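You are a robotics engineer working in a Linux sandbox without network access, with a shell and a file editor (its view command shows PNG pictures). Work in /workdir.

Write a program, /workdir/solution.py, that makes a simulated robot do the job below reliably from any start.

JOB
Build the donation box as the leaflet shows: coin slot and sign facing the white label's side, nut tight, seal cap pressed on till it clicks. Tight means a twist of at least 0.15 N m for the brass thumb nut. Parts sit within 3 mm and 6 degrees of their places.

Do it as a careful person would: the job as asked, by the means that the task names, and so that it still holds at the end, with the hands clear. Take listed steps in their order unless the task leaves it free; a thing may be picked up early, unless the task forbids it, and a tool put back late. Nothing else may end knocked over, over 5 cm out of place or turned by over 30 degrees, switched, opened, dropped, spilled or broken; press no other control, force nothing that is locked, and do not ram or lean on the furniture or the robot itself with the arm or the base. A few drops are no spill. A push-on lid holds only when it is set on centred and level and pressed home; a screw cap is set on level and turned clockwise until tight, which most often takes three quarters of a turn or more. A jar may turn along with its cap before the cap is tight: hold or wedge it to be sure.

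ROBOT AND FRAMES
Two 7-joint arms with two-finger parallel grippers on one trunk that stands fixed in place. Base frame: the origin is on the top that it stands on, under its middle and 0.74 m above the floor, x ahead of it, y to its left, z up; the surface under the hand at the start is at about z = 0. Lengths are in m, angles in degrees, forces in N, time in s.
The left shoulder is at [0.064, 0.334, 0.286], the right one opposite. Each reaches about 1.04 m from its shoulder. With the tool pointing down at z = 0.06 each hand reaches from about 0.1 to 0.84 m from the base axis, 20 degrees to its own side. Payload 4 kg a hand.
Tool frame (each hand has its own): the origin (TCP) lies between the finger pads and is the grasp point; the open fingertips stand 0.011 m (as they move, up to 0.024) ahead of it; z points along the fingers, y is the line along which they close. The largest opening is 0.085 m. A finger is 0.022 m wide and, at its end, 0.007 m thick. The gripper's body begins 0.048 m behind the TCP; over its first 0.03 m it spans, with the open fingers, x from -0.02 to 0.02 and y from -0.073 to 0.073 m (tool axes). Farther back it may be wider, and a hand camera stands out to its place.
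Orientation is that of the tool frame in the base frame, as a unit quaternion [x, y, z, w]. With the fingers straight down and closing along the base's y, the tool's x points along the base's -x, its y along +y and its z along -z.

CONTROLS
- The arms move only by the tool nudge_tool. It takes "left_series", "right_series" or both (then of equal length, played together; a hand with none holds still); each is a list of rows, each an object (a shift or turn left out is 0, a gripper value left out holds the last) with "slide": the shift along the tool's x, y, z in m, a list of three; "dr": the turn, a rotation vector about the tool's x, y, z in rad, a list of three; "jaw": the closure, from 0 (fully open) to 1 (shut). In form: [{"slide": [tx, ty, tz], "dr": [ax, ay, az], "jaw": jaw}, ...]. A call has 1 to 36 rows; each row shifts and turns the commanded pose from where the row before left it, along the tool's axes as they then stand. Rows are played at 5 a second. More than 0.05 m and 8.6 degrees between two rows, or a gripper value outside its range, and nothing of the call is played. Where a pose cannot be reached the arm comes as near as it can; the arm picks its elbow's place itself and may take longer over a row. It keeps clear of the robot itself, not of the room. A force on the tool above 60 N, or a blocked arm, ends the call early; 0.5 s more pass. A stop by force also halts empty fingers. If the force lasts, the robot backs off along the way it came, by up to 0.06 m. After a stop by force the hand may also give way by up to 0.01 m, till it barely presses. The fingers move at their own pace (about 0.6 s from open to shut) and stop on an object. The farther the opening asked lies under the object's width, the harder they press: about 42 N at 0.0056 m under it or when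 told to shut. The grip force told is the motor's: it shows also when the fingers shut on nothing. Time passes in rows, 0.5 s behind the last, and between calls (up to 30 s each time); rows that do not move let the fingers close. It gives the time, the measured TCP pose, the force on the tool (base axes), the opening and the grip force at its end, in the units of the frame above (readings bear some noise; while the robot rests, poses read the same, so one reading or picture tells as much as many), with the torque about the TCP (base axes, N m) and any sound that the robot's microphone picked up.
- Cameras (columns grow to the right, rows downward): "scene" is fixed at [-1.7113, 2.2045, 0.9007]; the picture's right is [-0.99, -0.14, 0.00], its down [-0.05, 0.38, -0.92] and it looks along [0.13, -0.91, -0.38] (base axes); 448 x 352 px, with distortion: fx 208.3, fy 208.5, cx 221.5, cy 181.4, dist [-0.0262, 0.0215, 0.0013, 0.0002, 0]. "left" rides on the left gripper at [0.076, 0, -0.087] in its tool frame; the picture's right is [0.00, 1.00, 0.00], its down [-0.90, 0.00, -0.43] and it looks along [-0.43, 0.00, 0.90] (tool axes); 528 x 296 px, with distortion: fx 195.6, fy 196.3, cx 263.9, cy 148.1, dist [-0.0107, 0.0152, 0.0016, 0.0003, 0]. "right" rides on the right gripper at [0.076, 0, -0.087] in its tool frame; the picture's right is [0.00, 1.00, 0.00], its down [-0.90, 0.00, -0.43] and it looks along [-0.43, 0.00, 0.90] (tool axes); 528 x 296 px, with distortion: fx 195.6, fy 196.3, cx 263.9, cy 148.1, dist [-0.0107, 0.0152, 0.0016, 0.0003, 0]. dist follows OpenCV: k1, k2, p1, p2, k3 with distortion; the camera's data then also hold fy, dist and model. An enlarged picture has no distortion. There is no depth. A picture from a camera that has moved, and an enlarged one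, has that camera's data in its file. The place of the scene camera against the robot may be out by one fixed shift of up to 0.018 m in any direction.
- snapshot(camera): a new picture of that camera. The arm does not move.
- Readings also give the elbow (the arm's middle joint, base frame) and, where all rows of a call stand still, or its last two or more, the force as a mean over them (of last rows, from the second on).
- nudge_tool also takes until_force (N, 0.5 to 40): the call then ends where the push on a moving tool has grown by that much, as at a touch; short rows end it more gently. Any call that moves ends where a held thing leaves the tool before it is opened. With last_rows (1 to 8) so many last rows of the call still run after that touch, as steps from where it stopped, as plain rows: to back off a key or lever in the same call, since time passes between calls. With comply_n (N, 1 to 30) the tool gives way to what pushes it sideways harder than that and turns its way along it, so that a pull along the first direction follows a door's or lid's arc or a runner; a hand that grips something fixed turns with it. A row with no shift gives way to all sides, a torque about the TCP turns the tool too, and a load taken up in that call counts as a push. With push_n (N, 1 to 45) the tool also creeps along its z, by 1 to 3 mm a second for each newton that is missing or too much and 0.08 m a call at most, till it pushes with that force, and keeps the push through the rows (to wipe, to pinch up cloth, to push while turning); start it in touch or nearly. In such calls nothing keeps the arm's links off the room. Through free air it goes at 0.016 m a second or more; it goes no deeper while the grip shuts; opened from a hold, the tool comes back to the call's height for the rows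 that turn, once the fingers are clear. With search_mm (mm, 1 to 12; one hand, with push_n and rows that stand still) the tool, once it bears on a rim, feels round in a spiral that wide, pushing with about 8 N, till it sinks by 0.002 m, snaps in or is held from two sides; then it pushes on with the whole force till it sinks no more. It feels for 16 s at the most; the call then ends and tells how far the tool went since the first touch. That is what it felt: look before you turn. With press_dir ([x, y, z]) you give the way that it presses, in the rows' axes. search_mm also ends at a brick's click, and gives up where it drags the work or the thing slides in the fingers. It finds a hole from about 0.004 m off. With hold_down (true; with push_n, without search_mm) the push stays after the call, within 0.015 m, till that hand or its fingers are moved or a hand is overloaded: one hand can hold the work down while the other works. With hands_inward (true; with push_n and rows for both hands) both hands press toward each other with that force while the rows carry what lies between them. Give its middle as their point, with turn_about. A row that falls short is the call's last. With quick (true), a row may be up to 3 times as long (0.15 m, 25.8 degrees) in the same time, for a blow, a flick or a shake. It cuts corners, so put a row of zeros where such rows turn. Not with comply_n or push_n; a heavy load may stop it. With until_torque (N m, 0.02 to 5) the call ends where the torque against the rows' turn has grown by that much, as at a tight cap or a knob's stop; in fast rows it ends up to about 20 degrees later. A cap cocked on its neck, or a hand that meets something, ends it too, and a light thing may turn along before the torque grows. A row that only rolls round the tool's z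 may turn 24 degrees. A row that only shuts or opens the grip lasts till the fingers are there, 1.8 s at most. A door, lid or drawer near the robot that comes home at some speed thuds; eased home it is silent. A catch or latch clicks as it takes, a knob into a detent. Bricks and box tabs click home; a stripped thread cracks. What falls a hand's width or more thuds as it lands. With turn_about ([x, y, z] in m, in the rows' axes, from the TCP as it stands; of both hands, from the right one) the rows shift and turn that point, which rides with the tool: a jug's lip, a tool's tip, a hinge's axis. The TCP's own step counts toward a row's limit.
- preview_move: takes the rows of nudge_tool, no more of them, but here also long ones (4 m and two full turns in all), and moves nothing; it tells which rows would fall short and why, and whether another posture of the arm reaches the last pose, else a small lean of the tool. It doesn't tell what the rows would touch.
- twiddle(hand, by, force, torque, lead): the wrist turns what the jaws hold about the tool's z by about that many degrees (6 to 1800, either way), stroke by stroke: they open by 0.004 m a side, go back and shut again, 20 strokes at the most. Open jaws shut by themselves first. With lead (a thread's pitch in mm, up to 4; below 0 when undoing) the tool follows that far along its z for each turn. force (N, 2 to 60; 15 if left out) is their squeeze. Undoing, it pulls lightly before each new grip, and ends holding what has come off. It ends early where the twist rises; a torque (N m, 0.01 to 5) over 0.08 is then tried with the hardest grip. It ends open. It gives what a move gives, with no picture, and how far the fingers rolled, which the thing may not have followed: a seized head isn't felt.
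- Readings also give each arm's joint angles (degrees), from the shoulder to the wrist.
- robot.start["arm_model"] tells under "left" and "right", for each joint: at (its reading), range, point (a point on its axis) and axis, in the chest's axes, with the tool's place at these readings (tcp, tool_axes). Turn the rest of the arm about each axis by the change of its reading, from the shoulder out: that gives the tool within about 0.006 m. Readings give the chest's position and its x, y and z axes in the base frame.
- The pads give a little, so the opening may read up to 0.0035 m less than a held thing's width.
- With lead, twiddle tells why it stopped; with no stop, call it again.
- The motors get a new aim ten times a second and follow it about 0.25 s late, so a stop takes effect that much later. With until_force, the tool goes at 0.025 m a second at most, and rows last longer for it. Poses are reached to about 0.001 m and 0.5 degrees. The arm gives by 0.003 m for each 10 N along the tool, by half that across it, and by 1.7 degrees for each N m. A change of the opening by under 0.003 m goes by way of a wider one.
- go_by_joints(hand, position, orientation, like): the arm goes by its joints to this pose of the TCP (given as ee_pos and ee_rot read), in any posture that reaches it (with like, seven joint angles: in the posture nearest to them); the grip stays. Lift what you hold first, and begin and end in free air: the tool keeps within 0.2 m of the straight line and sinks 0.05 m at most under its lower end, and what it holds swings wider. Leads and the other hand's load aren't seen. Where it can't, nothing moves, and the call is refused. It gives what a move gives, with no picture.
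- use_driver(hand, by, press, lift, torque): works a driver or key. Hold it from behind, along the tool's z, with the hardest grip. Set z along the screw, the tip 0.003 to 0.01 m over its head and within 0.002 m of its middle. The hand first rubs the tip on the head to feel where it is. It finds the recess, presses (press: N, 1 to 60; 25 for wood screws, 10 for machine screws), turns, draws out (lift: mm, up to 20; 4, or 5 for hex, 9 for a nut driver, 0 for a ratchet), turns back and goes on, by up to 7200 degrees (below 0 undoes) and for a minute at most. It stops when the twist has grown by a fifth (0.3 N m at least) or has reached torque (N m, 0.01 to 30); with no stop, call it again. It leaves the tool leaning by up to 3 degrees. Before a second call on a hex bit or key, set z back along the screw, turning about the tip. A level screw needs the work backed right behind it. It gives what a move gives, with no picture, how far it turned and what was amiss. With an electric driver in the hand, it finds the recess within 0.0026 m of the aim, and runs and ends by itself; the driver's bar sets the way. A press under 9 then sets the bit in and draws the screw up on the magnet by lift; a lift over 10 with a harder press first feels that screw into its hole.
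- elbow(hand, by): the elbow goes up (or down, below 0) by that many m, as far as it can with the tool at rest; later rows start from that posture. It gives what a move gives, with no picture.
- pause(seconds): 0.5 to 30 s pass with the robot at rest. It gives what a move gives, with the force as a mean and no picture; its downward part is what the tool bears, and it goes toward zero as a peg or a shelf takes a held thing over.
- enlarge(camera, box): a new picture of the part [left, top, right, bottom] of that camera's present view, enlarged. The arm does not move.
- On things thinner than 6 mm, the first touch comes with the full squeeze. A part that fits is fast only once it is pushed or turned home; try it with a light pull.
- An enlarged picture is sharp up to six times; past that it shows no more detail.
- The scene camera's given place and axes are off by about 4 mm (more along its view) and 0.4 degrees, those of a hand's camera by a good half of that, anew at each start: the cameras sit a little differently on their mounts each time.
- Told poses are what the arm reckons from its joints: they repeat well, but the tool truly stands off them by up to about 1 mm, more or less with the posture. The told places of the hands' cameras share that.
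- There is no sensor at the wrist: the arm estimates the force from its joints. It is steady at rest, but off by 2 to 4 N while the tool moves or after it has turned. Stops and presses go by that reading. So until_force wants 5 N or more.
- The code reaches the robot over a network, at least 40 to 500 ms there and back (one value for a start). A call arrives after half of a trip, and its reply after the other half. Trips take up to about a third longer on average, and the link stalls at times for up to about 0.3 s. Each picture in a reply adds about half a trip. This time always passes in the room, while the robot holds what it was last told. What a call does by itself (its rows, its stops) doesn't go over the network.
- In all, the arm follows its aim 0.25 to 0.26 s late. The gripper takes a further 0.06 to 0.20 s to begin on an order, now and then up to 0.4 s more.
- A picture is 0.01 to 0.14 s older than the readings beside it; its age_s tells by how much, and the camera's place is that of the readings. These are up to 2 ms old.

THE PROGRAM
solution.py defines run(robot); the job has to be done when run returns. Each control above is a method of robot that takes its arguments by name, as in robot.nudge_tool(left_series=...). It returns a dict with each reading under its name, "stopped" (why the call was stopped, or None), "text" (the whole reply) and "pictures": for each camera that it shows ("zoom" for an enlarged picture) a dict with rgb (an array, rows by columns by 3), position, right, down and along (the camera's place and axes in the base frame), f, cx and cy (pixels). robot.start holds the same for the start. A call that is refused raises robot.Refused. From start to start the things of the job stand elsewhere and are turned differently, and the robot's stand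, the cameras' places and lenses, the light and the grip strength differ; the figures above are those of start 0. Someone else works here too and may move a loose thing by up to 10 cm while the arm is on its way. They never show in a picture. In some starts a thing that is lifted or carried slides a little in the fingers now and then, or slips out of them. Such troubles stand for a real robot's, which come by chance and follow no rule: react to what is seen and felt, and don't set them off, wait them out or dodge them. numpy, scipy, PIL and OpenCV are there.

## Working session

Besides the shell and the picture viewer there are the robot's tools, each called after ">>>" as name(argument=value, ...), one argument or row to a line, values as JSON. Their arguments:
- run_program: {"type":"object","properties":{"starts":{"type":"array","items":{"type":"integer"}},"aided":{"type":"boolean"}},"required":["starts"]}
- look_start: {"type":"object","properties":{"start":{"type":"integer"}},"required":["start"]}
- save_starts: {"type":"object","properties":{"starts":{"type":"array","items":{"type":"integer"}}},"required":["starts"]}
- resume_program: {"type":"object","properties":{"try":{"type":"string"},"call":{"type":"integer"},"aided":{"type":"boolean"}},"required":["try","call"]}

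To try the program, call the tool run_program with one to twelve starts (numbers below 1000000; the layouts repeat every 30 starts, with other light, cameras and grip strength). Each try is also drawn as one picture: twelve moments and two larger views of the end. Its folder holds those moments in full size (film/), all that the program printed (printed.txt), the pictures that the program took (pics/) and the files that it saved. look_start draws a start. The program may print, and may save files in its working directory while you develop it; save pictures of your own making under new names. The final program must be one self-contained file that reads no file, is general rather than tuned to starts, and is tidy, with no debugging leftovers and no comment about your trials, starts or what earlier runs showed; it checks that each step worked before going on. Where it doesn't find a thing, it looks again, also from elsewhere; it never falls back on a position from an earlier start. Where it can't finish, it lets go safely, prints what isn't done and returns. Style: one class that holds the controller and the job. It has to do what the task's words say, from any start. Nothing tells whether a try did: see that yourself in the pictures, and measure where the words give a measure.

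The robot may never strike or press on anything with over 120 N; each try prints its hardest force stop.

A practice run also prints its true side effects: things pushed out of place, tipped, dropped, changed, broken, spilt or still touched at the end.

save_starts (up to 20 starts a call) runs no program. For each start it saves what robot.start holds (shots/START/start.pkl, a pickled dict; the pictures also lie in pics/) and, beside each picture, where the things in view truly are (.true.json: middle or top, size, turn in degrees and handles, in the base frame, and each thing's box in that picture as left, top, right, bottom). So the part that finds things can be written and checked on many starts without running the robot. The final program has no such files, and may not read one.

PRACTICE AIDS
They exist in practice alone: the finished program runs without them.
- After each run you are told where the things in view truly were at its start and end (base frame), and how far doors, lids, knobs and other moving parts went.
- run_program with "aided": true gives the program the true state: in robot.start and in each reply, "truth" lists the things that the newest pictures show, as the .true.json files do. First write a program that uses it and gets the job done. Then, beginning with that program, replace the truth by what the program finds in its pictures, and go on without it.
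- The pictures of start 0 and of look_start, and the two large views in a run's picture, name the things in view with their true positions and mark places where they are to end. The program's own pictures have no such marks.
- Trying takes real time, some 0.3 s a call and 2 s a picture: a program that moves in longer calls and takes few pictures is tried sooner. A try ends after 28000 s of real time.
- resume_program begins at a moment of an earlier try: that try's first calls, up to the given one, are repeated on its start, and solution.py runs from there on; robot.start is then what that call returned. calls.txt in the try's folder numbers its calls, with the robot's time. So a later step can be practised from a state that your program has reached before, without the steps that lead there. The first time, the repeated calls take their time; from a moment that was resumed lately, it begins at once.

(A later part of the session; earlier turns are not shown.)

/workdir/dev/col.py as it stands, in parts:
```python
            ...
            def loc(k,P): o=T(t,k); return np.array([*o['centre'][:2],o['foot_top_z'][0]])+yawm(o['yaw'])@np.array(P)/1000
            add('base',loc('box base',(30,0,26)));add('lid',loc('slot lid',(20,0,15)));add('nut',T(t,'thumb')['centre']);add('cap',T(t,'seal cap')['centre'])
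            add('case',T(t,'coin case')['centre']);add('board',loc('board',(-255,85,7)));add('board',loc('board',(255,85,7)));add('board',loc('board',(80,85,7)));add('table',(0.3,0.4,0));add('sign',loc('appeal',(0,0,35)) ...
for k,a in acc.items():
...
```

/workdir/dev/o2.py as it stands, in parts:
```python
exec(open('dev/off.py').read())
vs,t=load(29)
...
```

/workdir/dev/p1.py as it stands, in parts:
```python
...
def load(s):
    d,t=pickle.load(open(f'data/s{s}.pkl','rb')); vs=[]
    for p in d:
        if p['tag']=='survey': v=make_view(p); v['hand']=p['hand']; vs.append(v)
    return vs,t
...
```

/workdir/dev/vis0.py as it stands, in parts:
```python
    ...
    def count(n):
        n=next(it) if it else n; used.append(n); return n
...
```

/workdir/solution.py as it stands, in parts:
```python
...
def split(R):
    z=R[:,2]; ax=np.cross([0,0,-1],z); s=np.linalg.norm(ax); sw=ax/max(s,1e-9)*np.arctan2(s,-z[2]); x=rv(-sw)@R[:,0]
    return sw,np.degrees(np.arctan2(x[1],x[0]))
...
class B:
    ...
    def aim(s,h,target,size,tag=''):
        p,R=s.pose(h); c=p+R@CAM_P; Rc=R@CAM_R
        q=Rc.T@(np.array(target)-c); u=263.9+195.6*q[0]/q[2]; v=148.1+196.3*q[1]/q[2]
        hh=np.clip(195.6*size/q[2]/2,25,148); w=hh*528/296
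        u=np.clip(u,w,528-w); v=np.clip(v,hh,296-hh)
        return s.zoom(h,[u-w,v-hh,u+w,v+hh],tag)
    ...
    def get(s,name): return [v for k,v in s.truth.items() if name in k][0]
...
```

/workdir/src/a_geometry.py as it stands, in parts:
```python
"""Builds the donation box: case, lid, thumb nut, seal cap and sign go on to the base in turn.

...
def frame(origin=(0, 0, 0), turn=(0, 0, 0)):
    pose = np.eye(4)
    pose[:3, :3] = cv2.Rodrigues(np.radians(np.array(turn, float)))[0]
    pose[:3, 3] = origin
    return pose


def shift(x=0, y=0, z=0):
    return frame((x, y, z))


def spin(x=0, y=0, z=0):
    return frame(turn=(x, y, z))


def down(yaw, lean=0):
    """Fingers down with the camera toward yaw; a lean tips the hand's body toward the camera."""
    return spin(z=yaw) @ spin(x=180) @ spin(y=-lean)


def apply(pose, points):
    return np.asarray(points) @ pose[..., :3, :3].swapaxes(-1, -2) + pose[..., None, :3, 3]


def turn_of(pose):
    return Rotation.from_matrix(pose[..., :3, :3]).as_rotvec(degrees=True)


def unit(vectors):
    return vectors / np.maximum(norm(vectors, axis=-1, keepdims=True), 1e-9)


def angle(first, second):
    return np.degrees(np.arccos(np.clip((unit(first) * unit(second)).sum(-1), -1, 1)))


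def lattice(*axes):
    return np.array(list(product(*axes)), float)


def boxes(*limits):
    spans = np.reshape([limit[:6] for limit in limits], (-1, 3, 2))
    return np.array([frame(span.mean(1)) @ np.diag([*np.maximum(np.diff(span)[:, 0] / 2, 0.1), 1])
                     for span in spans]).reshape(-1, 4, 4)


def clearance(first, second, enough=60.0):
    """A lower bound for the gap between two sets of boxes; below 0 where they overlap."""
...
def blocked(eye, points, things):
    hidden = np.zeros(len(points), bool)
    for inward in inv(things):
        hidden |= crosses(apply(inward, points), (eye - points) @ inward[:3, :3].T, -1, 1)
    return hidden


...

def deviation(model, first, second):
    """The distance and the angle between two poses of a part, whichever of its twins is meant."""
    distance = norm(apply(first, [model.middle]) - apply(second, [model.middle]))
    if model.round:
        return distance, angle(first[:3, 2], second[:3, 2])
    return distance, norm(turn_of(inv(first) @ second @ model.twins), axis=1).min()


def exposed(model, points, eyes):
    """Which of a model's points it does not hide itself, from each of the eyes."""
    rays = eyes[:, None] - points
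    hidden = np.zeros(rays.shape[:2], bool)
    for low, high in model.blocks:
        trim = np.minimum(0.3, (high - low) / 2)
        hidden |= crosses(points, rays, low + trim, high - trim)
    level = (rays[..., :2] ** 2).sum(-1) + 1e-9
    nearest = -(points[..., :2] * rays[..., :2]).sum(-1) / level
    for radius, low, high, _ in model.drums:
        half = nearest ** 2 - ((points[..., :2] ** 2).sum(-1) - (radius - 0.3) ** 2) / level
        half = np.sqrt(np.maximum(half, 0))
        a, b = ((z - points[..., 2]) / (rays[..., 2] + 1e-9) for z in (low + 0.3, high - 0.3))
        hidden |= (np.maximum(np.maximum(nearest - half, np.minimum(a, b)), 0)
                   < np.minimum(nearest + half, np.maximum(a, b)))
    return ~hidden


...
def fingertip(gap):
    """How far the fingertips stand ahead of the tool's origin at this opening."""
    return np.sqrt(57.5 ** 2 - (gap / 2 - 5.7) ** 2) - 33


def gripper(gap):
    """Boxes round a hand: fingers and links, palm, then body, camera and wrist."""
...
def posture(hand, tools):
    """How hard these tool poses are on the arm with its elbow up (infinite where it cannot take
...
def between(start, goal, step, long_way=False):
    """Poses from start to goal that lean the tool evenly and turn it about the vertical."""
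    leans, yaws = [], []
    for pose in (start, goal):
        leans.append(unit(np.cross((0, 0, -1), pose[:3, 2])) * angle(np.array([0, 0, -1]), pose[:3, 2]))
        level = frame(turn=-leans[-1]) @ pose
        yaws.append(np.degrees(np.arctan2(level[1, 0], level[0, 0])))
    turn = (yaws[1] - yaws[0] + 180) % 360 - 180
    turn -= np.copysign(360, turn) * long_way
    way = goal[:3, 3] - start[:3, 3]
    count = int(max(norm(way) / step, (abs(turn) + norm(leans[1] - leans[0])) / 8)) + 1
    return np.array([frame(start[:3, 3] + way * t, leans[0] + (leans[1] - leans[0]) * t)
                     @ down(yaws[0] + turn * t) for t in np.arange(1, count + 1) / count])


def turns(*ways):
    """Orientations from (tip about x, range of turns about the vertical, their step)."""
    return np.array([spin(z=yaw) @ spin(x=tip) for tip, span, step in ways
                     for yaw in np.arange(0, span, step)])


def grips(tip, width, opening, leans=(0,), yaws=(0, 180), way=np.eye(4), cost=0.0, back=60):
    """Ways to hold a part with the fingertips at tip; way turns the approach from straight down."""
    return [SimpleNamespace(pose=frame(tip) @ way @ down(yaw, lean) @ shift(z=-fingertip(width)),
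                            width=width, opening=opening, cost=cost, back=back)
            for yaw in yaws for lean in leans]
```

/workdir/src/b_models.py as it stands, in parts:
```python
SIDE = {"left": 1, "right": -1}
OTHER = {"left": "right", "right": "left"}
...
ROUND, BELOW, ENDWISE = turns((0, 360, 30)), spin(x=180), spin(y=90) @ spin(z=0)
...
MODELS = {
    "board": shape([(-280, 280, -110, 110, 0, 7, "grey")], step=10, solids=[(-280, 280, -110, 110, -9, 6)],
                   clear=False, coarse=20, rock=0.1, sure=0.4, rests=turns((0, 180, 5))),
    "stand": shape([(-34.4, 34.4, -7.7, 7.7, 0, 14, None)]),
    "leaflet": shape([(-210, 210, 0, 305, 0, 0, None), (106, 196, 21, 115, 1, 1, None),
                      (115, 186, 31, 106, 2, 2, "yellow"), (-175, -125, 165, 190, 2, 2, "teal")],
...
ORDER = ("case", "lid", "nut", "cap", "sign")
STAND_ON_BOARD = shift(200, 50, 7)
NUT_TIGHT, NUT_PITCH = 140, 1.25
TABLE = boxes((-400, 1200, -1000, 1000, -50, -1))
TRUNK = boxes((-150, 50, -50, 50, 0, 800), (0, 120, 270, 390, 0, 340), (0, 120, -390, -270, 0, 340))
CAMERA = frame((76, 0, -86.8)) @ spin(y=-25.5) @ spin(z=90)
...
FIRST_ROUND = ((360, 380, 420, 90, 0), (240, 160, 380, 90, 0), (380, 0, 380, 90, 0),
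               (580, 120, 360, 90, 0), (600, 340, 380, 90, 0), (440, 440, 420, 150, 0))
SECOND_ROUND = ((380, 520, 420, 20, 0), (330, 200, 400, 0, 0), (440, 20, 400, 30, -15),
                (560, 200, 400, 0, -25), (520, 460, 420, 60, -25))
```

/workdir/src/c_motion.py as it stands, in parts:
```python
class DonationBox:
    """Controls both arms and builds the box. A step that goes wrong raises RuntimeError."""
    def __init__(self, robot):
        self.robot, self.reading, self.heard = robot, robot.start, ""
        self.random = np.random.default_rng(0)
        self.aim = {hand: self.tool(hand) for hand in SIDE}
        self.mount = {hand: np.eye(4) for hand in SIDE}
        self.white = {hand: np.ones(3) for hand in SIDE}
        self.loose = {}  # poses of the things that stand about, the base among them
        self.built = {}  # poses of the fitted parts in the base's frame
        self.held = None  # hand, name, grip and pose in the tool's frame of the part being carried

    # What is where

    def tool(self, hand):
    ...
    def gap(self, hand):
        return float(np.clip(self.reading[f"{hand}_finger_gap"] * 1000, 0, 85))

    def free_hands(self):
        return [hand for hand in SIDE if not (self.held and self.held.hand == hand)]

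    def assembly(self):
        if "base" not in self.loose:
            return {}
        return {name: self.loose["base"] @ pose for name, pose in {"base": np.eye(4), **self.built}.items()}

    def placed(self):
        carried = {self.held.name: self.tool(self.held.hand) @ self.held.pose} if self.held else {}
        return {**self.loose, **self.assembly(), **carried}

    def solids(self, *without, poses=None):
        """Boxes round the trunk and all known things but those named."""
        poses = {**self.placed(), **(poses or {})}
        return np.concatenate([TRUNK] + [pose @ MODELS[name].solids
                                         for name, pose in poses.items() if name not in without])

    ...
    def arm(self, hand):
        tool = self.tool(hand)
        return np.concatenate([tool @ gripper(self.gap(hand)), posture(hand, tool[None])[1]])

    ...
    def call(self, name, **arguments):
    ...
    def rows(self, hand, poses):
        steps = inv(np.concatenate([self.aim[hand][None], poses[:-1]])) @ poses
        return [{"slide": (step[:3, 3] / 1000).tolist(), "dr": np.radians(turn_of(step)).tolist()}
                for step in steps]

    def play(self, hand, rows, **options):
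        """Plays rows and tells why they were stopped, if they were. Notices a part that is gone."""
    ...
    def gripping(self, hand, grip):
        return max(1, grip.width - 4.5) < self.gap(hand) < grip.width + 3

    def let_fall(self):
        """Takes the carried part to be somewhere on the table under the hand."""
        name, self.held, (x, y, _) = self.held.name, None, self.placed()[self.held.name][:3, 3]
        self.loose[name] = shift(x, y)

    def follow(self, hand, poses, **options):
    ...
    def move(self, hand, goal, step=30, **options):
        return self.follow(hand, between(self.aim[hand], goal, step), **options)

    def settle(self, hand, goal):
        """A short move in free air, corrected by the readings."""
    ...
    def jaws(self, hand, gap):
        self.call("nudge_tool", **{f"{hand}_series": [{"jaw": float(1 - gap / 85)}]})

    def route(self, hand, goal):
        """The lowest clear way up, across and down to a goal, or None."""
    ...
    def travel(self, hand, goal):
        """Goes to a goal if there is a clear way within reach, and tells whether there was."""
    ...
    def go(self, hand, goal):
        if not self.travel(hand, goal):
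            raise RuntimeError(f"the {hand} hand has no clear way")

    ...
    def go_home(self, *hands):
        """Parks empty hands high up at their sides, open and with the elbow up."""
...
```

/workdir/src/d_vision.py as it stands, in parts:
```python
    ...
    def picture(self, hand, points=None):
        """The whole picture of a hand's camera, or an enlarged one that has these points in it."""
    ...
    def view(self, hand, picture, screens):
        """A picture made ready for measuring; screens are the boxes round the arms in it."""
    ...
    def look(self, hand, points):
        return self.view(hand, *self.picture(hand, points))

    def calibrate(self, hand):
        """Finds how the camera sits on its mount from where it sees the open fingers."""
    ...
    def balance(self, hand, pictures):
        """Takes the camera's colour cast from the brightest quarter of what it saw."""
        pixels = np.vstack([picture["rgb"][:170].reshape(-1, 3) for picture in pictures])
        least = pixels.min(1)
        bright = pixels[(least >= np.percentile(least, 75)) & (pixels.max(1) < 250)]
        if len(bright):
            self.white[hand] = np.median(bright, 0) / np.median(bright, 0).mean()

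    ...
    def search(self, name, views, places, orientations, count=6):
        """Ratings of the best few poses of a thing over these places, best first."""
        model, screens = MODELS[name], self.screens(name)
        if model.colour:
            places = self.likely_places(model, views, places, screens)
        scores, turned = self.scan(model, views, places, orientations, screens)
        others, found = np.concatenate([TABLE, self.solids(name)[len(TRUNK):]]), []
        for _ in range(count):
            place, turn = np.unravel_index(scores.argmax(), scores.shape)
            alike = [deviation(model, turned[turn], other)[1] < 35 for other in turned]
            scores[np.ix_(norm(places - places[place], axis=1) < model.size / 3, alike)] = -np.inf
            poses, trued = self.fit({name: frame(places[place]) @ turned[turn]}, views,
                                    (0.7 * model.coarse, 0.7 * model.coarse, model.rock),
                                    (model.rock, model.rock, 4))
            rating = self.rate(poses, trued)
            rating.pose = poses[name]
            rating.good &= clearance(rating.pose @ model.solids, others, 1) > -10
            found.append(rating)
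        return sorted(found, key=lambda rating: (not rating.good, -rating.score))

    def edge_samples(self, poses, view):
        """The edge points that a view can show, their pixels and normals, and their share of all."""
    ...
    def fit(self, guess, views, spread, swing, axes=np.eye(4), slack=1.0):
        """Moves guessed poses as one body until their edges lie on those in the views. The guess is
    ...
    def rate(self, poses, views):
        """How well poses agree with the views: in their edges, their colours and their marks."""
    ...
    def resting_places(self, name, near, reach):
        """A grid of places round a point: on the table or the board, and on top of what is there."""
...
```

```bash
cd /workdir; sed -i 's/^ROUND, BELOW, ENDWISE = .*/ROUND, BELOW = turns((0, 360, 30)), spin(x=180)/; s/clear=False, coarse=20, rock=0.1/coarse=20, rock=0.1/' src/b_models.py
cat > src/e_find.py <<'E'
    # Looking for things

    def survey(self, stations):
        """Looks the table over with the free hands and finds the things whose place is not known."""
        views = []
        self.go_home(*self.free_hands())
        for hand in self.free_hands():
            shots = [self.picture(hand) for x, y, z, yaw, lean in stations
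                     if self.travel(hand, shift(x, SIDE[hand] * y, z) @ down(SIDE[hand] * yaw, lean))]
            self.go_home(hand)
            if shots:
                self.balance(hand, [picture for picture, _ in shots])
                views += [self.view(hand, *shot) for shot in shots]
        for name in ("leaflet", "board", "base", "lid", "case", "sign", "nut", "cap"):
            if name == "sign" and "board" in self.loose and "stand" not in self.loose:
                self.find_stand(views)
            if name not in self.placed():
                best = self.search(name, views, self.resting_places(name, (430, -50), 650), MODELS[name].rests)[0]
                if best.good:
                    self.loose[name] = best.pose

    def find_stand(self, views):
        """Sees at which end of the board the sign stands, and which way it faces."""
        found = []
        for end, face in product(turns((0, 360, 180)), repeat=2):
            stand = self.loose["board"] @ end @ STAND_ON_BOARD
            poses, trued = self.fit({"sign": stand @ face}, views, (3, 3, 1), 2)
            found.append((self.rate(poses, trued), poses["sign"], stand))
        rating, sign, stand = max(found, key=lambda item: item[0].score)
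        if rating.good:
            self.loose.update(sign=sign, stand=stand)

    def take_vantage(self, hands, name, eyes):
        """Brings one of these hands to where it sees a part well, and from another side than the
        eyes did. Tells which hand."""
        model, pose, options = MODELS[name], self.placed()[name], []
        target, points = apply(pose, [model.middle])[0], apply(pose, model.points[::3])
        for hand in hands:
            screens = np.concatenate([self.screens(name), self.arm(OTHER[hand])])
            for bearing, away in product(range(0, 360, 20), (140, 220, 300)):
                eye = target + apply(spin(z=bearing), [(away, 0, 410 - target[2])])[0]
                front = -pose[:3, 1] @ unit(eye - target) if model.mark else 0
                merit = (4 * np.mean(~blocked(eye, points + 4 * unit(eye - points), screens))
                         + 3 * min([50] + [angle(eye - target, other - target) for other in eyes]) / 50
                         + abs(front) + max(front, 0) - away / 400)
                for yaw in range(0, 360, 30):
                    x, y, z = unit(target - eye) @ down(yaw)[:3, :3]
                    lean = np.degrees(np.arctan2(-x, z)) - 10
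                    if abs(y) < 0.55 and -35 < lean < 50:
                        tool = frame(eye) @ down(yaw, lean) @ frame(-CAMERA[:3, 3])
                        options.append((merit - abs(y), hand, tool))
        tools, costs = np.array([tool for _, _, tool in options]), -np.array([merit for merit, _, _ in options])
        for hand in hands:
            own = np.array([option[1] == hand for option in options])
            steps = inv(self.aim[hand]) @ tools[own]
            costs[own] += (posture(hand, tools[own])[0] + norm(steps[:, :3, 3], axis=1) / 500
                           + norm(turn_of(steps), axis=1) / 200)
        for index in np.argsort(costs)[:np.isfinite(costs).sum()]:
            _, hand, tool = options[index]
            if clearance(tool @ gripper(85), self.arm(OTHER[hand])) >= 60 and self.travel(hand, tool):
                return hand
        raise RuntimeError(f"no camera can get a view of the {name}")

    @staticmethod
    def surroundings(name, pose, margin):
        corners = MODELS[name].corners
        return apply(pose, corners + margin * np.sign(corners - MODELS[name].middle))

    def examine(self, name, guess):
        """Looks closely at a part from two sides or more. Gives the views if its pose is then sure."""
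        model, views, self.loose[name] = MODELS[name], [], guess
        places = self.resting_places(name, apply(guess, [model.middle])[0], 5 * model.coarse)
        while len(views) < 4:
            hand = self.take_vantage(self.free_hands(), name, [view.pose[:3, 3] for view in views])
            views.append(self.look(hand, self.surroundings(name, self.loose[name], 15)))
            if len(views) < 2:
                continue
            found = self.search(name, views, places, model.rests)
            if not found[0].good or found[0].edges < model.sure + 0.2:
                found += self.search(name, views, places, self.any_turns(300 if model.round else 2000))
            best = max(found, key=lambda rating: (rating.good, rating.score))
            if not best.good:
                del self.loose[name]
                return None
            self.loose[name] = best.pose
            if all(rival.score < best.score - 0.05 or max(deviation(model, rival.pose, best.pose)) < 15
                   for rival in found):
                break
        return views

    def any_turns(self, count):
        orientations = np.tile(np.eye(4), (count, 1, 1))
        orientations[:, :3, :3] = Rotation.from_quat(self.random.normal(size=(count, 4))).as_matrix()
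        return orientations

    def guesses(self, name):
        """Where a part may be: where it was, then round about there, then anywhere on the table."""
        if name in self.loose:
            last, views = self.loose[name], []
            yield last
            self.loose[name] = last
            for _ in range(3):
                hand = self.take_vantage(self.free_hands(), name, [view.pose[:3, 3] for view in views])
                views.append(self.look(hand, last[:3, 3] + lattice((-170, 170), (-170, 170), [0])))
            del self.loose[name]
            places, earlier = self.resting_places(name, last[:3, 3], 200), []
            for rating in self.search(name, views, places, MODELS[name].rests):
                if len(earlier) < 2 and all(deviation(MODELS[name], rating.pose, pose)[0] > 30 for pose in earlier):
                    earlier.append(rating.pose)
                    yield rating.pose
        for stations in (FIRST_ROUND, SECOND_ROUND):
            self.survey(stations)
            if name in self.loose:
                yield self.loose[name]

    def locate(self, name):
        for guess in self.guesses(name):
            views = self.examine(name, guess)
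            if views:
                return views
        raise LookupError(f"the {name} is nowhere to be seen")

    def true_views(self, views):
        """Finds the box as built so far in the views, and gives them back set right by it."""
        poses, views = self.fit(self.assembly(), views, (3, 3, 1), (0.2, 0.2, 1.5))
        if not self.rate(poses, views).good:
            raise RuntimeError("the box is not where it was")
        self.loose["base"] = poses["base"]
        return views

    def find_in_hand(self, views):
        """Measures how the carried part sits: it can slide between the pads and swing in them."""
        tool, name, found = self.tool(self.held.hand), self.held.name, []
        pads = tool @ shift(z=fingertip(self.held.grip.width) - 8)
        for swing in (0, -15, 15, -30, 30, -50, 50):
            guess = pads @ spin(y=swing) @ inv(pads) @ tool @ self.held.pose
            poses, trued = self.fit({name: guess}, views, (5, 0.5, 5), (0.7, 5, 0.7), tool, slack=0.5)
            found.append((self.rate(poses, trued), poses[name]))
            if found[0][0].edges > MODELS[name].sure + 0.1:
                break
        rating, pose = max(found, key=lambda item: item[0].score)
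        if not rating.good:
            raise RuntimeError(f"the {name} cannot be made out in the hand")
        self.held.pose = inv(tool) @ pose

    def accept(self, name, views, seat):
        """Takes a part as fitted if the views show it on that seat."""
        model, found = MODELS[name], []
        before, views = self.assembly()["base"], self.true_views(views)
        seat = self.loose["base"] @ inv(before) @ seat
        for height in (0, 7):
            poses, trued = self.fit({name: seat @ shift(z=height)}, views, 2.5, 2.5, slack=0.3)
            found.append((self.rate(poses, trued), poses[name]))
        rating, pose = max(found, key=lambda item: item[0].score)
        distance, turn = deviation(model, pose, seat)
        if not rating.good or distance > 2.5 or turn > (8 if model.round else 4.5):
            return False
        self.loose.pop(name, None)
        self.built[name] = inv(self.loose["base"]) @ (seat if model.round else pose)
        return True

E
cat > src/f_job.py <<'E'
    # Planning grips

    def best_hold(self, hand, name, poses, hold, grip, lift):
        """Of these poses of a part, the one at which the hand can best grip it or let it go, and
        lift it so far: its cost and the pose. hold is the tool's pose in the part's frame."""
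        tools = poses @ hold
        run = np.array([tools @ shift(z=-grip.back * share) for share in (0, 0.5, 1)] + [shift(z=lift) @ tools])
        strain, limbs = posture(hand, run.reshape(-1, 4, 4))
        costs = strain.reshape(4, -1).max(0) + (angle(tools[:, :3, 2], (0, 0, -1)) / 40) ** 2 + grip.cost
        others, best = self.solids(name, "board"), (np.inf, None)
        floor = np.concatenate([TABLE, self.loose.get("board", shift(z=-50)) @ MODELS["board"].solids])
        for index in np.argsort(costs):
            if costs[index] >= best[0]:
                break
            opened = (run[:3, index, None] @ gripper(grip.opening)).reshape(-1, 4, 4)
            body = np.concatenate([opened, tools[index] @ gripper(grip.width), limbs[index::len(tools)]])
            room = clearance(body, others, 12)
            cost = costs[index] + (12 - room) / 6
            if (cost < best[0] and room > 0.5 and clearance(body, floor, 1) > 0
                    and clearance(opened, poses[index] @ MODELS[name].solids, 1) > 0):
                best = cost, poses[index]
        return best

    def seats(self, name):
        """The poses in which a part may end."""
        model = MODELS[name]
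        return self.assembly()[model.parent] @ frame(model.seat) @ model.twins[model.twins[:, 2, 2] > 0]

    def seating(self, hand, name, hold, grip):
        return self.best_hold(hand, name, self.seats(name), hold, grip, MODELS[name].stops[0])

    def plan_meeting(self, giver, name, pose, grip):
        """How the other hand can take over a part, held at this pose in the giver's tool frame,
        so as to fit it: the giver's tool pose, the part's pose in it and the taker's grip."""
        model, taker = MODELS[name], OTHER[giver]
        giving = np.concatenate([gripper(grip.width), gripper(grip.opening), shift(z=-30) @ gripper(grip.opening)])
        places = np.array([frame(place) for place in lattice((300, 380, 460), (-120, 0, 120), (170, 250, 330))])
        tools = (places[:, None] @ self.any_turns(1500)).reshape(-1, 4, 4)
        own = posture(giver, tools)[0] + posture(giver, tools @ shift(z=-grip.back))[0] + tools[:, 2, 3] / 150
        tools, own = tools[np.isfinite(own)], own[np.isfinite(own)]
        things, least, best = np.concatenate([TABLE, self.solids(name)]), np.inf, None
        for other in model.grips:
            finish = self.seating(taker, name, other.pose, other)[0]
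            for twin in pose @ model.twins if np.isfinite(finish) else ():
                run = np.array([twin @ other.pose @ shift(z=-other.back * share) for share in (0, 0.5, 1)])
                taking = np.concatenate([*(run[:, None] @ gripper(other.opening)), run[0] @ gripper(other.width)])
                room = clearance(giving, taking, 6)
                if room < 1.5:
                    continue
                costs = own + finish + (6 - room) / 2 + sum(posture(taker, tools @ step)[0] for step in run[::2])
                everything = np.concatenate([giving, taking, twin @ model.solids])
                for index in np.argsort(costs)[:60]:
                    if costs[index] < least and clearance(tools[index] @ everything, things, 36) > 35:
                        least, best = costs[index], (tools[index], twin, other)
        return best

    def plan_pick(self, name):
        """Ways to pick a part up, best first: hand, the part's pose as gripped, and grip."""
        model, pose, options = MODELS[name], self.loose[name], []
        if model.round:
            pose = pose @ spin(z=np.degrees(np.arctan2(pose[2, 1], pose[2, 0])))
        for hand, (index, grip) in product(SIDE, enumerate(model.grips)):
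            cost, twin = self.best_hold(hand, name, pose @ model.twins, grip.pose, grip, 50)
            if np.isfinite(cost):
                finish = self.seating(hand, name, grip.pose, grip)[0] if name in ORDER else 0
                cost += min(finish, 30) + 0.4 * self.picks.count((name, hand, index))
                options.append((cost, np.isfinite(finish), hand, twin, index))
        for _, direct, hand, twin, index in sorted(options, key=lambda option: option[0]):
            if direct or self.plan_meeting(hand, name, inv(model.grips[index].pose), model.grips[index]):
                self.picks.append((name, hand, index))
                yield hand, twin, model.grips[index]

    # Handling parts

    def approach(self, hand, pose, grip):
        """Opens the hand and brings it to just short of a part, if there is a way."""
        self.jaws(hand, grip.opening)
        return self.travel(hand, pose @ grip.pose @ shift(z=-grip.back))

    def close_in(self, hand, name, pose, grip, spread=(2.5, 2.5, 0.7), swing=0.5):
        """Looks at the part once more, as it may have been moved, then goes in and grips it."""
        poses, views = self.fit({name: pose}, [self.look(hand, self.surroundings(name, pose, 10))], spread, swing)
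        if not self.rate(poses, views).good:
            raise RuntimeError(f"the {name} is not where it was")
        goal = poses[name] @ grip.pose
        self.settle(hand, goal @ shift(z=10 - grip.back))
        self.move(hand, goal, 10, until_force=8)
        if norm((self.tool(hand) - goal)[:3, 3]) < 3:
            self.jaws(hand, 0)
            if self.gripping(hand, grip):
                return
        self.withdraw(hand, grip)
        raise RuntimeError(f"the fingers did not get hold of the {name}")

    def withdraw(self, hand, grip):
        self.jaws(hand, grip.opening)
        self.aim[hand] = self.tool(hand)
        self.move(hand, self.aim[hand] @ shift(z=-grip.back), 15)

    def pick(self, name):
        for hand, pose, grip in self.plan_pick(name):
            self.go_home(OTHER[hand])
            if self.approach(hand, pose, grip):
                self.close_in(hand, name, pose, grip)
                del self.loose[name]
                self.held = SimpleNamespace(hand=hand, name=name, grip=grip, pose=inv(grip.pose))
                self.move(hand, shift(z=20) @ self.aim[hand], 10)
                return
        raise RuntimeError(f"there is no way to grip the {name}")

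    def release(self):
        held, self.loose[self.held.name], self.held = self.held, self.placed()[self.held.name], None
        self.withdraw(held.hand, held.grip)

    def hand_over(self):
        """Passes the carried part to the other hand, which can hold it as it is to be fitted."""
        giver, taker, name = self.held.hand, OTHER[self.held.hand], self.held.name
        self.go_home(taker)
        meeting = self.plan_meeting(giver, name, self.held.pose, self.held.grip)
        if meeting is None:
            raise RuntimeError(f"the {name} cannot be handed over")
        tool, twin, grip = meeting
        twin = inv(self.held.pose) @ twin
        self.go(giver, tool)
        self.find_in_hand([self.look(giver, self.surroundings(name, self.placed()[name], 15))])
        pose = self.placed()[name] @ twin
        if not self.approach(taker, pose, grip):
            raise RuntimeError(f"the {taker} hand cannot get to the {name}")
        self.close_in(taker, name, pose, grip, 2, 1.5)
        old, self.held = self.held, SimpleNamespace(hand=taker, name=name, grip=grip, pose=inv(grip.pose))
        self.withdraw(giver, old.grip)
        self.go_home(giver)

    def workable(self, base):
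        """Whether the base stands level there, within reach of both hands and with room for them."""
        over = frame(base[:3, 3])
        tools = over @ shift(z=280) @ ROUND @ down(0)
        walls = self.solids("board", "stand", "base", *ORDER)
        return (base[2, 2] > np.cos(np.radians(1.5))
                and clearance(over @ boxes((-125, 125, -125, 125, 170, 450)), walls, 1) > 0
                and all(posture(hand, tools)[0].min() < 1.5 for hand in SIDE))

    def free_places(self, name, turned):
        """Poses on the board with room round them for a thing turned like this, best first."""
        model, board = MODELS[name], self.loose.get("board")
        if board is None:
            return []
        height = 7 - apply(turned, model.corners)[:, 2].min() * (turned[2, 2] < 0.999)
        others, options = self.solids(name, "board"), []
        for place in apply(board, lattice(range(-270, 271, 15), range(-105, 106, 15), [height])):
            pose = frame(place) @ turned
            room = clearance(pose @ model.solids, others, 70)
            on_board = (np.abs(apply(inv(board) @ pose, model.corners)[:, :2]) < (274, 104)).all()
            if on_board and room > 15 and (name != "base" or self.workable(pose)):
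                options.append((norm(place[:2] - (350, 0)) / 100 - room / 25, pose))
        return [pose for _, pose in sorted(options, key=lambda option: option[0])]

    def put_down(self):
        """Stands the carried part on a free place of the board, upright if the hand can do that."""
        hand, name, hold = self.held.hand, self.held.name, inv(self.held.pose)
        now = frame(turn=turn_of(self.placed()[name]))
        upright = frame(turn=unit(np.cross(now[:3, 2], (0, 0, 1))) * angle(now[:3, 2], (0, 0, 1))) @ now
        for pose in (pose for turned in (upright, now) for pose in self.free_places(name, turned)):
            if (np.isfinite(self.best_hold(hand, name, pose[None], hold, self.held.grip, 30)[0])
                    and self.travel(hand, shift(z=22) @ pose @ hold)):
                break
        self.move(hand, shift(z=-self.placed()[name][2, 3] - 10) @ self.aim[hand], 10, until_force=8)
        self.release()

    def line_up(self, height):
        """Measures the box and the carried part with both cameras and brings the part over its seat."""
        hand, name = self.held.hand, self.held.name
        for _ in range(3):
            trued = self.true_views(self.look_at_work(name, self.placed()[name]))
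            self.find_in_hand(trued)
            seat = self.nearest_seat(name, self.placed()[name])
            if np.isinf(self.best_hold(hand, name, seat[None], inv(self.held.pose), self.held.grip, 0)[0]):
                raise RuntimeError(f"the {name} has slid too far in the fingers")
            miss = inv(self.placed()[name]) @ seat @ shift(z=height)
            self.settle(hand, seat @ shift(z=height) @ inv(self.held.pose))
            if norm(miss[:3, 3]) < 4 and norm(turn_of(miss)) < 4:
                break

    def look_at_work(self, name, pose):
        seat = self.seats(name)[0][:3, 3]
        points = np.vstack([self.surroundings(name, pose, 10), seat + lattice((-48, 48), (-48, 48), (-25, 10))])
        return [self.look(hand, points) for hand in SIDE]

    def nearest_seat(self, name, pose):
        return min(self.seats(name), key=lambda seat: norm(turn_of(inv(pose) @ seat)))

    def height_over_seat(self):
        name = self.held.name
        return (inv(self.seats(name)[0]) @ self.placed()[name])[2, 3]

    def lower(self, distance, force=8):
        """Moves the carried part along the rod until it meets that force; tells whether it did not."""
        axis, hand = self.loose["base"][:3, 2], self.held.hand
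        return self.move(hand, frame(-distance * axis) @ self.aim[hand], 10, until_force=force)

    def insert(self):
        """Brings the carried part over the box and down on to its seat, feeling for it if need be."""
        hand, name, stops = self.held.hand, self.held.name, MODELS[self.held.name].stops
        seat = self.seating(hand, name, inv(self.held.pose), self.held.grip)[1]
        if seat is None:
            raise RuntimeError(f"the {name} cannot be fitted as it is held")
        self.go(hand, seat @ shift(z=stops[0]) @ inv(self.held.pose))
        self.take_vantage([OTHER[hand]], name, [(self.tool(hand) @ CAMERA)[:3, 3]])
        for height in stops:
            if height != stops[0]:
                self.lower(self.height_over_seat() - height)
            self.line_up(height)
        self.heard = ""
        for _ in range(4):
            self.lower(self.height_over_seat() + 5)
            if self.height_over_seat() < 3.5:
                return
            way = -self.loose["base"][:3, 2] @ self.aim[hand][:3, :3]
            self.play(hand, [{}] * 5, push_n=10, search_mm=5, press_dir=way.tolist())
        self.lower(self.height_over_seat() - stops[0], 15)
        raise RuntimeError(f"the {name} does not go on to its seat")

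    # The job

    def begin(self):
        self.go_home(*SIDE)
        for hand in SIDE:
            self.calibrate(hand)
        self.survey(FIRST_ROUND)
        if not all(name in self.loose for name in ("leaflet", "board", "base", *ORDER)):
            self.survey(SECOND_ROUND)

    def place_base(self):
        """Leaves the base where it is if the box can be built there; else stands it on the board."""
        if not self.held:
            self.locate("base")
            base = self.loose["base"]
            level = spin(z=np.degrees(np.arctan2(base[1, 0], base[0, 0])))
            if self.workable(base) or not self.free_places("base", level):
                return
            self.pick("base")
        self.put_down()
        self.locate("base")
        if not self.workable(self.loose["base"]):
            raise RuntimeError("the base does not stand well")

    def add(self, name):
        """Fits one part, and checks with both cameras that it sits on its seat."""
        if not self.held:
            views = self.locate(name)
            seat = self.nearest_seat(name, self.loose[name])
            if (deviation(MODELS[name], self.loose[name], seat)[0] < 10 and (name != "cap" or self.clicked)
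                    and self.accept(name, views, seat)):
                return
            self.pick(name)
        if np.isinf(self.seating(self.held.hand, name, inv(self.held.pose), self.held.grip)[0]):
            self.hand_over()
        self.insert()
        if name == "cap":
            self.press_cap()
        self.release()
        seat = self.nearest_seat(name, self.loose[name])
        if not self.accept(name, self.look_at_work(name, seat), seat):
            raise RuntimeError(f"the {name} does not sit on its seat")

    def press_cap(self):
        """Presses the cap till it clicks. If no click is heard, a light pull tells whether it is on."""
        for force in (18, 32):
            if "snap" not in self.heard:
                self.lower(15, force)
        if "snap" not in self.heard and self.lower(-15, 6):
            raise RuntimeError("the cap does not click")
        self.clicked = True

    def tighten(self):
        """Turns the nut down the thread until the twist is well over what is asked."""
        grip, nut = MODELS["nut"].grips[0], self.assembly()["nut"]
        holds = {hand: self.best_hold(hand, "nut", nut @ ROUND, grip.pose, grip, 0) for hand in SIDE}
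        hand = min(SIDE, key=lambda hand: holds[hand][0])
        self.go_home(*SIDE)
        if holds[hand][1] is None or not self.approach(hand, holds[hand][1], grip):
            raise RuntimeError("no hand can get to the nut")
        self.close_in(hand, "nut", holds[hand][1], grip)
        rises = 0
        for _ in range(6):
            height = (inv(self.loose["base"]) @ self.tool(hand) @ inv(grip.pose))[2, 3]
            if rises == 2 or height < NUT_TIGHT - 2:
                break
            turn = np.clip((height - NUT_TIGHT + 2) / NUT_PITCH * 360, 180, 1800)
            reply = self.call("twiddle", hand=hand, by=int(turn), lead=NUT_PITCH, torque=0.3, force=25)
            rises = rises + 1 if "torque asked" in reply["text"] else 0
        self.withdraw(hand, grip)
        self.take_vantage([OTHER[hand]], "nut", [(self.tool(hand) @ CAMERA)[:3, 3]])
        del self.built["nut"]
        seat = self.loose["base"] @ shift(z=NUT_TIGHT)
        self.loose["nut"] = seat
        self.tight = self.accept("nut", self.look_at_work("nut", seat), seat) and rises == 2
        if not self.tight:
            raise RuntimeError("the nut is not tight")

    def steps_left(self):
        steps = [(f"the {name} is not fitted", name not in self.built, lambda name=name: self.add(name))
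                 for name in ORDER]
        steps.insert(3, ("the nut is not tight", not self.tight, self.tighten))
        steps.insert(0, ("the base is not set up", not self.set_up, self.set_up_base))
        return [(text, step) for text, needed, step in steps if needed]

    def set_up_base(self):
        self.place_base()
        self.set_up = True

    def regain(self, in_a_row):
        """Gets back to a known state after something went wrong."""
        self.go_home(*self.free_hands())
        if self.held and in_a_row % 3 == 0:
            self.put_down()
            self.go_home(*SIDE)
        if self.set_up:
            self.locate("base")

    def build(self):
        in_a_row = 0
        try:
            self.begin()
            while self.steps_left() and in_a_row < 8:
                try:
                    if in_a_row:
                        self.regain(in_a_row)
                    self.go_home(*self.free_hands())
                    self.steps_left()[0][1]()
                    in_a_row = 0
                except RuntimeError as trouble:
                    print(f"Trying again: {trouble}.")
                    in_a_row += 1
        except (LookupError, RuntimeError) as trouble:
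            print(f"Stopping: {trouble}.")
        self.finish()

    def finish(self):
        """Sets down what is still held, takes the hands clear and says how far the job got."""
        for step in (lambda: self.held and self.put_down(), lambda: self.go_home(*self.free_hands())):
            try:
                step()
            except RuntimeError as trouble:
                print(f"While clearing the hands: {trouble}.")
        left = [text for text, _ in self.steps_left()]
        print("Not done: " + "; ".join(left) + "." if left else "The donation box is built.")


def run(robot):
    DonationBox(robot).build()
E
python3 - <<'E'
p='/workdir/src/c_motion.py'; s=open(p).read()
s=s.replace('''of the part being carried
''','''of the part being carried
        self.picks = []  # grips used so far, so that another gets its turn after a failure
        self.set_up = self.tight = self.clicked = False
''')
s=s.replace('''        name, self.held, (x, y, _) = self.held.name, None, self.placed()[self.held.name][:3, 3]
        self.loose[name] = shift(x, y)
''','''        held, pose, self.held = self.held, self.placed()[self.held.name], None
        self.loose[held.name] = shift(*pose[:2, 3])
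        self.jaws(held.hand, held.grip.opening)
''').replace('"""Takes the carried part to be somewhere on the table under the hand."""','"""Takes the carried part to be somewhere on the table under the hand, and opens that."""')
open(p,'w').write(s)
p='/workdir/src/d_vision.py'; s=open(p).read()
s=s.replace('''        others, found = np.concatenate([TABLE, self.solids(name)[len(TRUNK):]]), []''','''        others = np.concatenate([TABLE, self.solids(name, "stand", "base", *self.built)[len(TRUNK):]])
        found = []''')
s=s.replace('''            alike = [deviation(model, turned[turn], other)[1] < 35 for other in turned]''','''            alike = deviation(model, turned, turned[turn])[1] < 35''')
open(p,'w').write(s)
p='/workdir/src/a_geometry.py'; s=open(p).read()
a=s.index('def deviation'); b=s.index('def exposed')
s=s[:a]+'''def deviation(model, first, second):
    """The distance and the angle between poses of a part, whichever of its twins is meant."""
    distance = norm(apply(first, [model.middle]) - apply(second, [model.middle]), axis=(-2, -1))
    if model.round:
        return distance, angle(first[..., :3, 2], second[:3, 2])
    trace = (first[..., None, :3, :3] * (second @ model.twins)[:, :3, :3]).sum((-2, -1)).max(-1)
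    return distance, np.degrees(np.arccos(np.clip((trace - 1) / 2, -1, 1)))


'''+s[b:]
s=s.replace('''def unit(vectors):
    return vectors /''','''def unit(vectors):
    return np.asarray(vectors) /''').replace('angle(np.array([0, 0, -1]), pose[:3, 2])','angle((0, 0, -1), pose[:3, 2])')
open(p,'w').write(s)
E
cat > dev/hook.py <<'E'


# ---- development hook
import pickle, time, traceback, functools
_LOG=open('log.txt','w'); _T={}; _N=[0]; _D=[0]
_KEY=dict(board='board',leaflet='leaflet',base='box base',case='coin case',lid='slot lid',nut='thumb',cap='seal cap',sign='appeal')
def _log(self,*a): print(f"{self.reading.get('clock',0):6.1f} #{_N[0]:<3d}"+' '*_D[0],*a,file=_LOG,flush=True)
def _r(x,n=1): return np.round(np.asarray(x,float),n).tolist()
def _err(name,pose):
    o=[v for n,v in _T.items() if _KEY.get(name,'?') in n]
    c=apply(pose,[MODELS[name].middle])[0]; tilt=np.degrees(np.arccos(np.clip(pose[2,2],-1,1))); yaw=np.degrees(np.arctan2(pose[1,0],pose[0,0]))
    if not o: return f"at{_r(c)} y{yaw:.1f} t{tilt:.1f}"
    o=o[0]; per=dict(board=180,case=90,nut=1,cap=1).get(name,360)
    return f"at{_r(c,0)} t{tilt:.1f} ERR{_r(c-np.array(o['centre'])*1000)} y{(yaw-o['yaw']+per/2)%per-per/2:.1f} t{tilt-o['tilt']:.1f}"
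def _wrap(name,after=None,nest=True):
    f=getattr(DonationBox,name)
    @functools.wraps(f)
    def g(self,*a,**k):
        if after is None: _log(self,'>',name,*[x for x in a if isinstance(x,(str,int,float))])
        _D[0]+=nest
        try: r=f(self,*a,**k)
        except (RuntimeError,LookupError) as e:
            if not hasattr(e,'seen'): e.seen=1; _log(self,'!!',name,e)
            raise
        finally: _D[0]-=nest
        if after: after(self,r,*a,**k)
        return r
    setattr(DonationBox,name,g)
def _call(self,r,name,**k):
    _N[0]+=1
    for t in r.get('truth',[]): _T[t['name']]=t
    if name in('snapshot','enlarge'): return
    if name=='preview_move':
        if 'short' in r['text']: _log(self,'preview',r['text'][:200])
        return
    h=k.get('hand') or ('left' if 'left_series' in k else 'right'); rows=k.get(h+'_series',[])
    extra=[l for l in r['text'].split('\n') if not l.startswith(('left_','right_','chest','clock','left joints','right joints','truth'))]
    opt={a:b for a,b in k.items() if a in('until_force','search_mm','by')}
    if rows and 'jaw' in rows[0]: _log(self,'. jaw',h[0],round(self.gap(h),1),*extra); return
    _log(self,'.',name[:5],h[0],len(rows),opt or '',_r(self.tool(h)[:3,3]),'F',_r(r[h+'_wrist_force'],0),'j',[int(x) for x in r[h+'_joint angles']],*[e[:170] for e in extra])
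def _rate(self,r,poses,views):
    r.txt=f"e{r.edges:.2f} c{r.colours:.2f} m{r.marks:.2f} s{r.shown:.1f} ={r.score:.2f}"+('' if r.good else ' BAD')
    if not _D[1:]: n=list(poses)[0]; _log(self,'rate','+'.join(poses),r.txt,_err(n,poses[n]))
_search=DonationBox.search
def _s(self,name,views,places,orient,count=6):
    _D.append(1); t=time.process_time()
    try: r=_search(self,name,views,places,orient,count)
    finally: _D.pop()
    _log(self,'search',name,len(views),len(orient),r[0].txt,_err(name,r[0].pose),'|',*[f"{x.score:.2f}({max(deviation(MODELS[name],x.pose,r[0].pose)):.0f})" for x in r[1:]],f"{time.process_time()-t:.0f}s"); return r
DonationBox.search=_s
def _pic(self,r,hand,points=None):
    if not SAVE: return
    pickle.dump(dict(picture=r[0],screens=r[1],hand=hand,mount=self.mount[hand],white=self.white[hand],placed=self.placed(),truth=dict(_T),tool=self.tool(hand),loose=dict(self.loose),built=dict(self.built),held=self.held,reading={k:v for k,v in self.reading.items() if k!='pictures'}),open(f'v{_N[0]:03d}.pkl','wb'))
SAVE=True
_wrap('call',_call,False); _wrap('rate',_rate,False); _wrap('picture',_pic,False)
for _n in 'survey examine locate pick close_in hand_over put_down line_up insert accept add tighten place_base press_cap regain release finish'.split(): _wrap(_n)
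_wrap('take_vantage',lambda self,r,*a:_log(self,'vantage',r,_r((self.tool(r)@CAMERA)[:3,3],0)))
_wrap('approach',lambda self,r,hand,pose,grip:_log(self,'approach',hand,r,'lean',_r(angle((pose@grip.pose)[:3,2],(0,0,-1)),0),'grip',_r(grip.pose[:3,3],0),_r(grip.pose[:3,2],2)))
_wrap('find_in_hand',lambda self,r,*a:_log(self,'in hand',_r((self.held.grip.pose@self.held.pose)[:3,3]),_r(turn_of(self.held.grip.pose@self.held.pose))))
_wrap('lower',lambda self,r,*a:_log(self,'height',_r(self.height_over_seat())))
_run=run
def run(robot):
    try: _run(robot)
    except Exception: print(traceback.format_exc()[-700:]); traceback.print_exc(file=_LOG)
    for n,v in _T.items():
        if any(k in n for k in list(_KEY.values())[2:]): print('TRUE',n,v['centre'],v['yaw'],v['tilt'],v['foot_top_z'],file=_LOG,flush=True)
E
cat > dev/mk.sh <<'E'
#!/bin/bash
cd /workdir; cat src/?_*.py > tmp/final.py
if [ "$1" = final ]; then cp tmp/final.py solution.py; else cat tmp/final.py dev/hook.py > solution.py; fi
python3 -c "import ast;ast.parse(open('solution.py').read())"
E
chmod +x dev/mk.sh; dev/mk.sh; wc -l tmp/final.py
cat > dev/off.py <<'E'
import os; os.environ['OMP_NUM_THREADS']=os.environ['OPENBLAS_NUM_THREADS']='1'
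import pickle,time,sys,glob
src=''.join(open(f).read() for f in sorted(glob.glob('/workdir/src/?_*.py'))); open('/workdir/tmp/final.py','w').write(src)
exec(compile(src,'/workdir/tmp/final.py','exec'))
cv2.setNumThreads(1); np.set_printoptions(suppress=True,precision=2,linewidth=150)
KEY=dict(board='board',leaflet='leaflet',base='box base',case='coin case',lid='slot lid',nut='thumb',cap='seal cap',sign='appeal')
def T(t,k): return [v for n,v in t.items() if KEY[k] in n][0]
def setpose(J,h,M,gap=85):
    J.reading[h+'_ee_pos']=M[:3,3]/1000; J.reading[h+'_ee_rot']=Rotation.from_matrix(M[:3,:3]).as_quat(); J.reading[h+'_finger_gap']=gap/1000
def home(h): return shift(360,380*SIDE[h],420)@down(90*SIDE[h])
def new():
    r=SimpleNamespace(reading={})
    for h in SIDE: setpose(r,h,home(h))
    return DonationBox(SimpleNamespace(start=r.reading))
def truepose(t,k):
    o=T(t,k); c=np.array(o['centre'])*1000
    if k=='leaflet': return frame((*c[:2],0))@spin(z=o['yaw'])@shift(y=-96.5)@spin(x=60)
    if k=='board': return frame((*c[:2],0))@spin(z=o['yaw'])
    return frame(c)@spin(z=o['yaw'])@spin(x=o['tilt'] if o['tilt']>20 else 0)@frame(-MODELS[k].middle)
def draw(J,v,poses,s=1,im=None,col=(0,0,255)):
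    if im is None: im=cv2.resize(v.rgb.clip(0,255).astype(np.uint8)[...,::-1],None,fx=s,fy=s,interpolation=cv2.INTER_CUBIC)
    for a in ((J.edge_samples(poses,v)[1]+0.5)*s-0.5): cv2.circle(im,tuple(np.round(a*16).astype(int)),10,col,-1,cv2.LINE_AA,4)
    return im
def err(k,pose,t):
    o=T(t,k); m=MODELS[k]; c=apply(pose,[m.middle])[0]
    yaw=np.degrees(np.arctan2(pose[1,0],pose[0,0])); per=dict(board=180,case=90,nut=1,cap=1).get(k,360)
    tilt=np.degrees(np.arccos(np.clip(pose[2,2],-1,1)))
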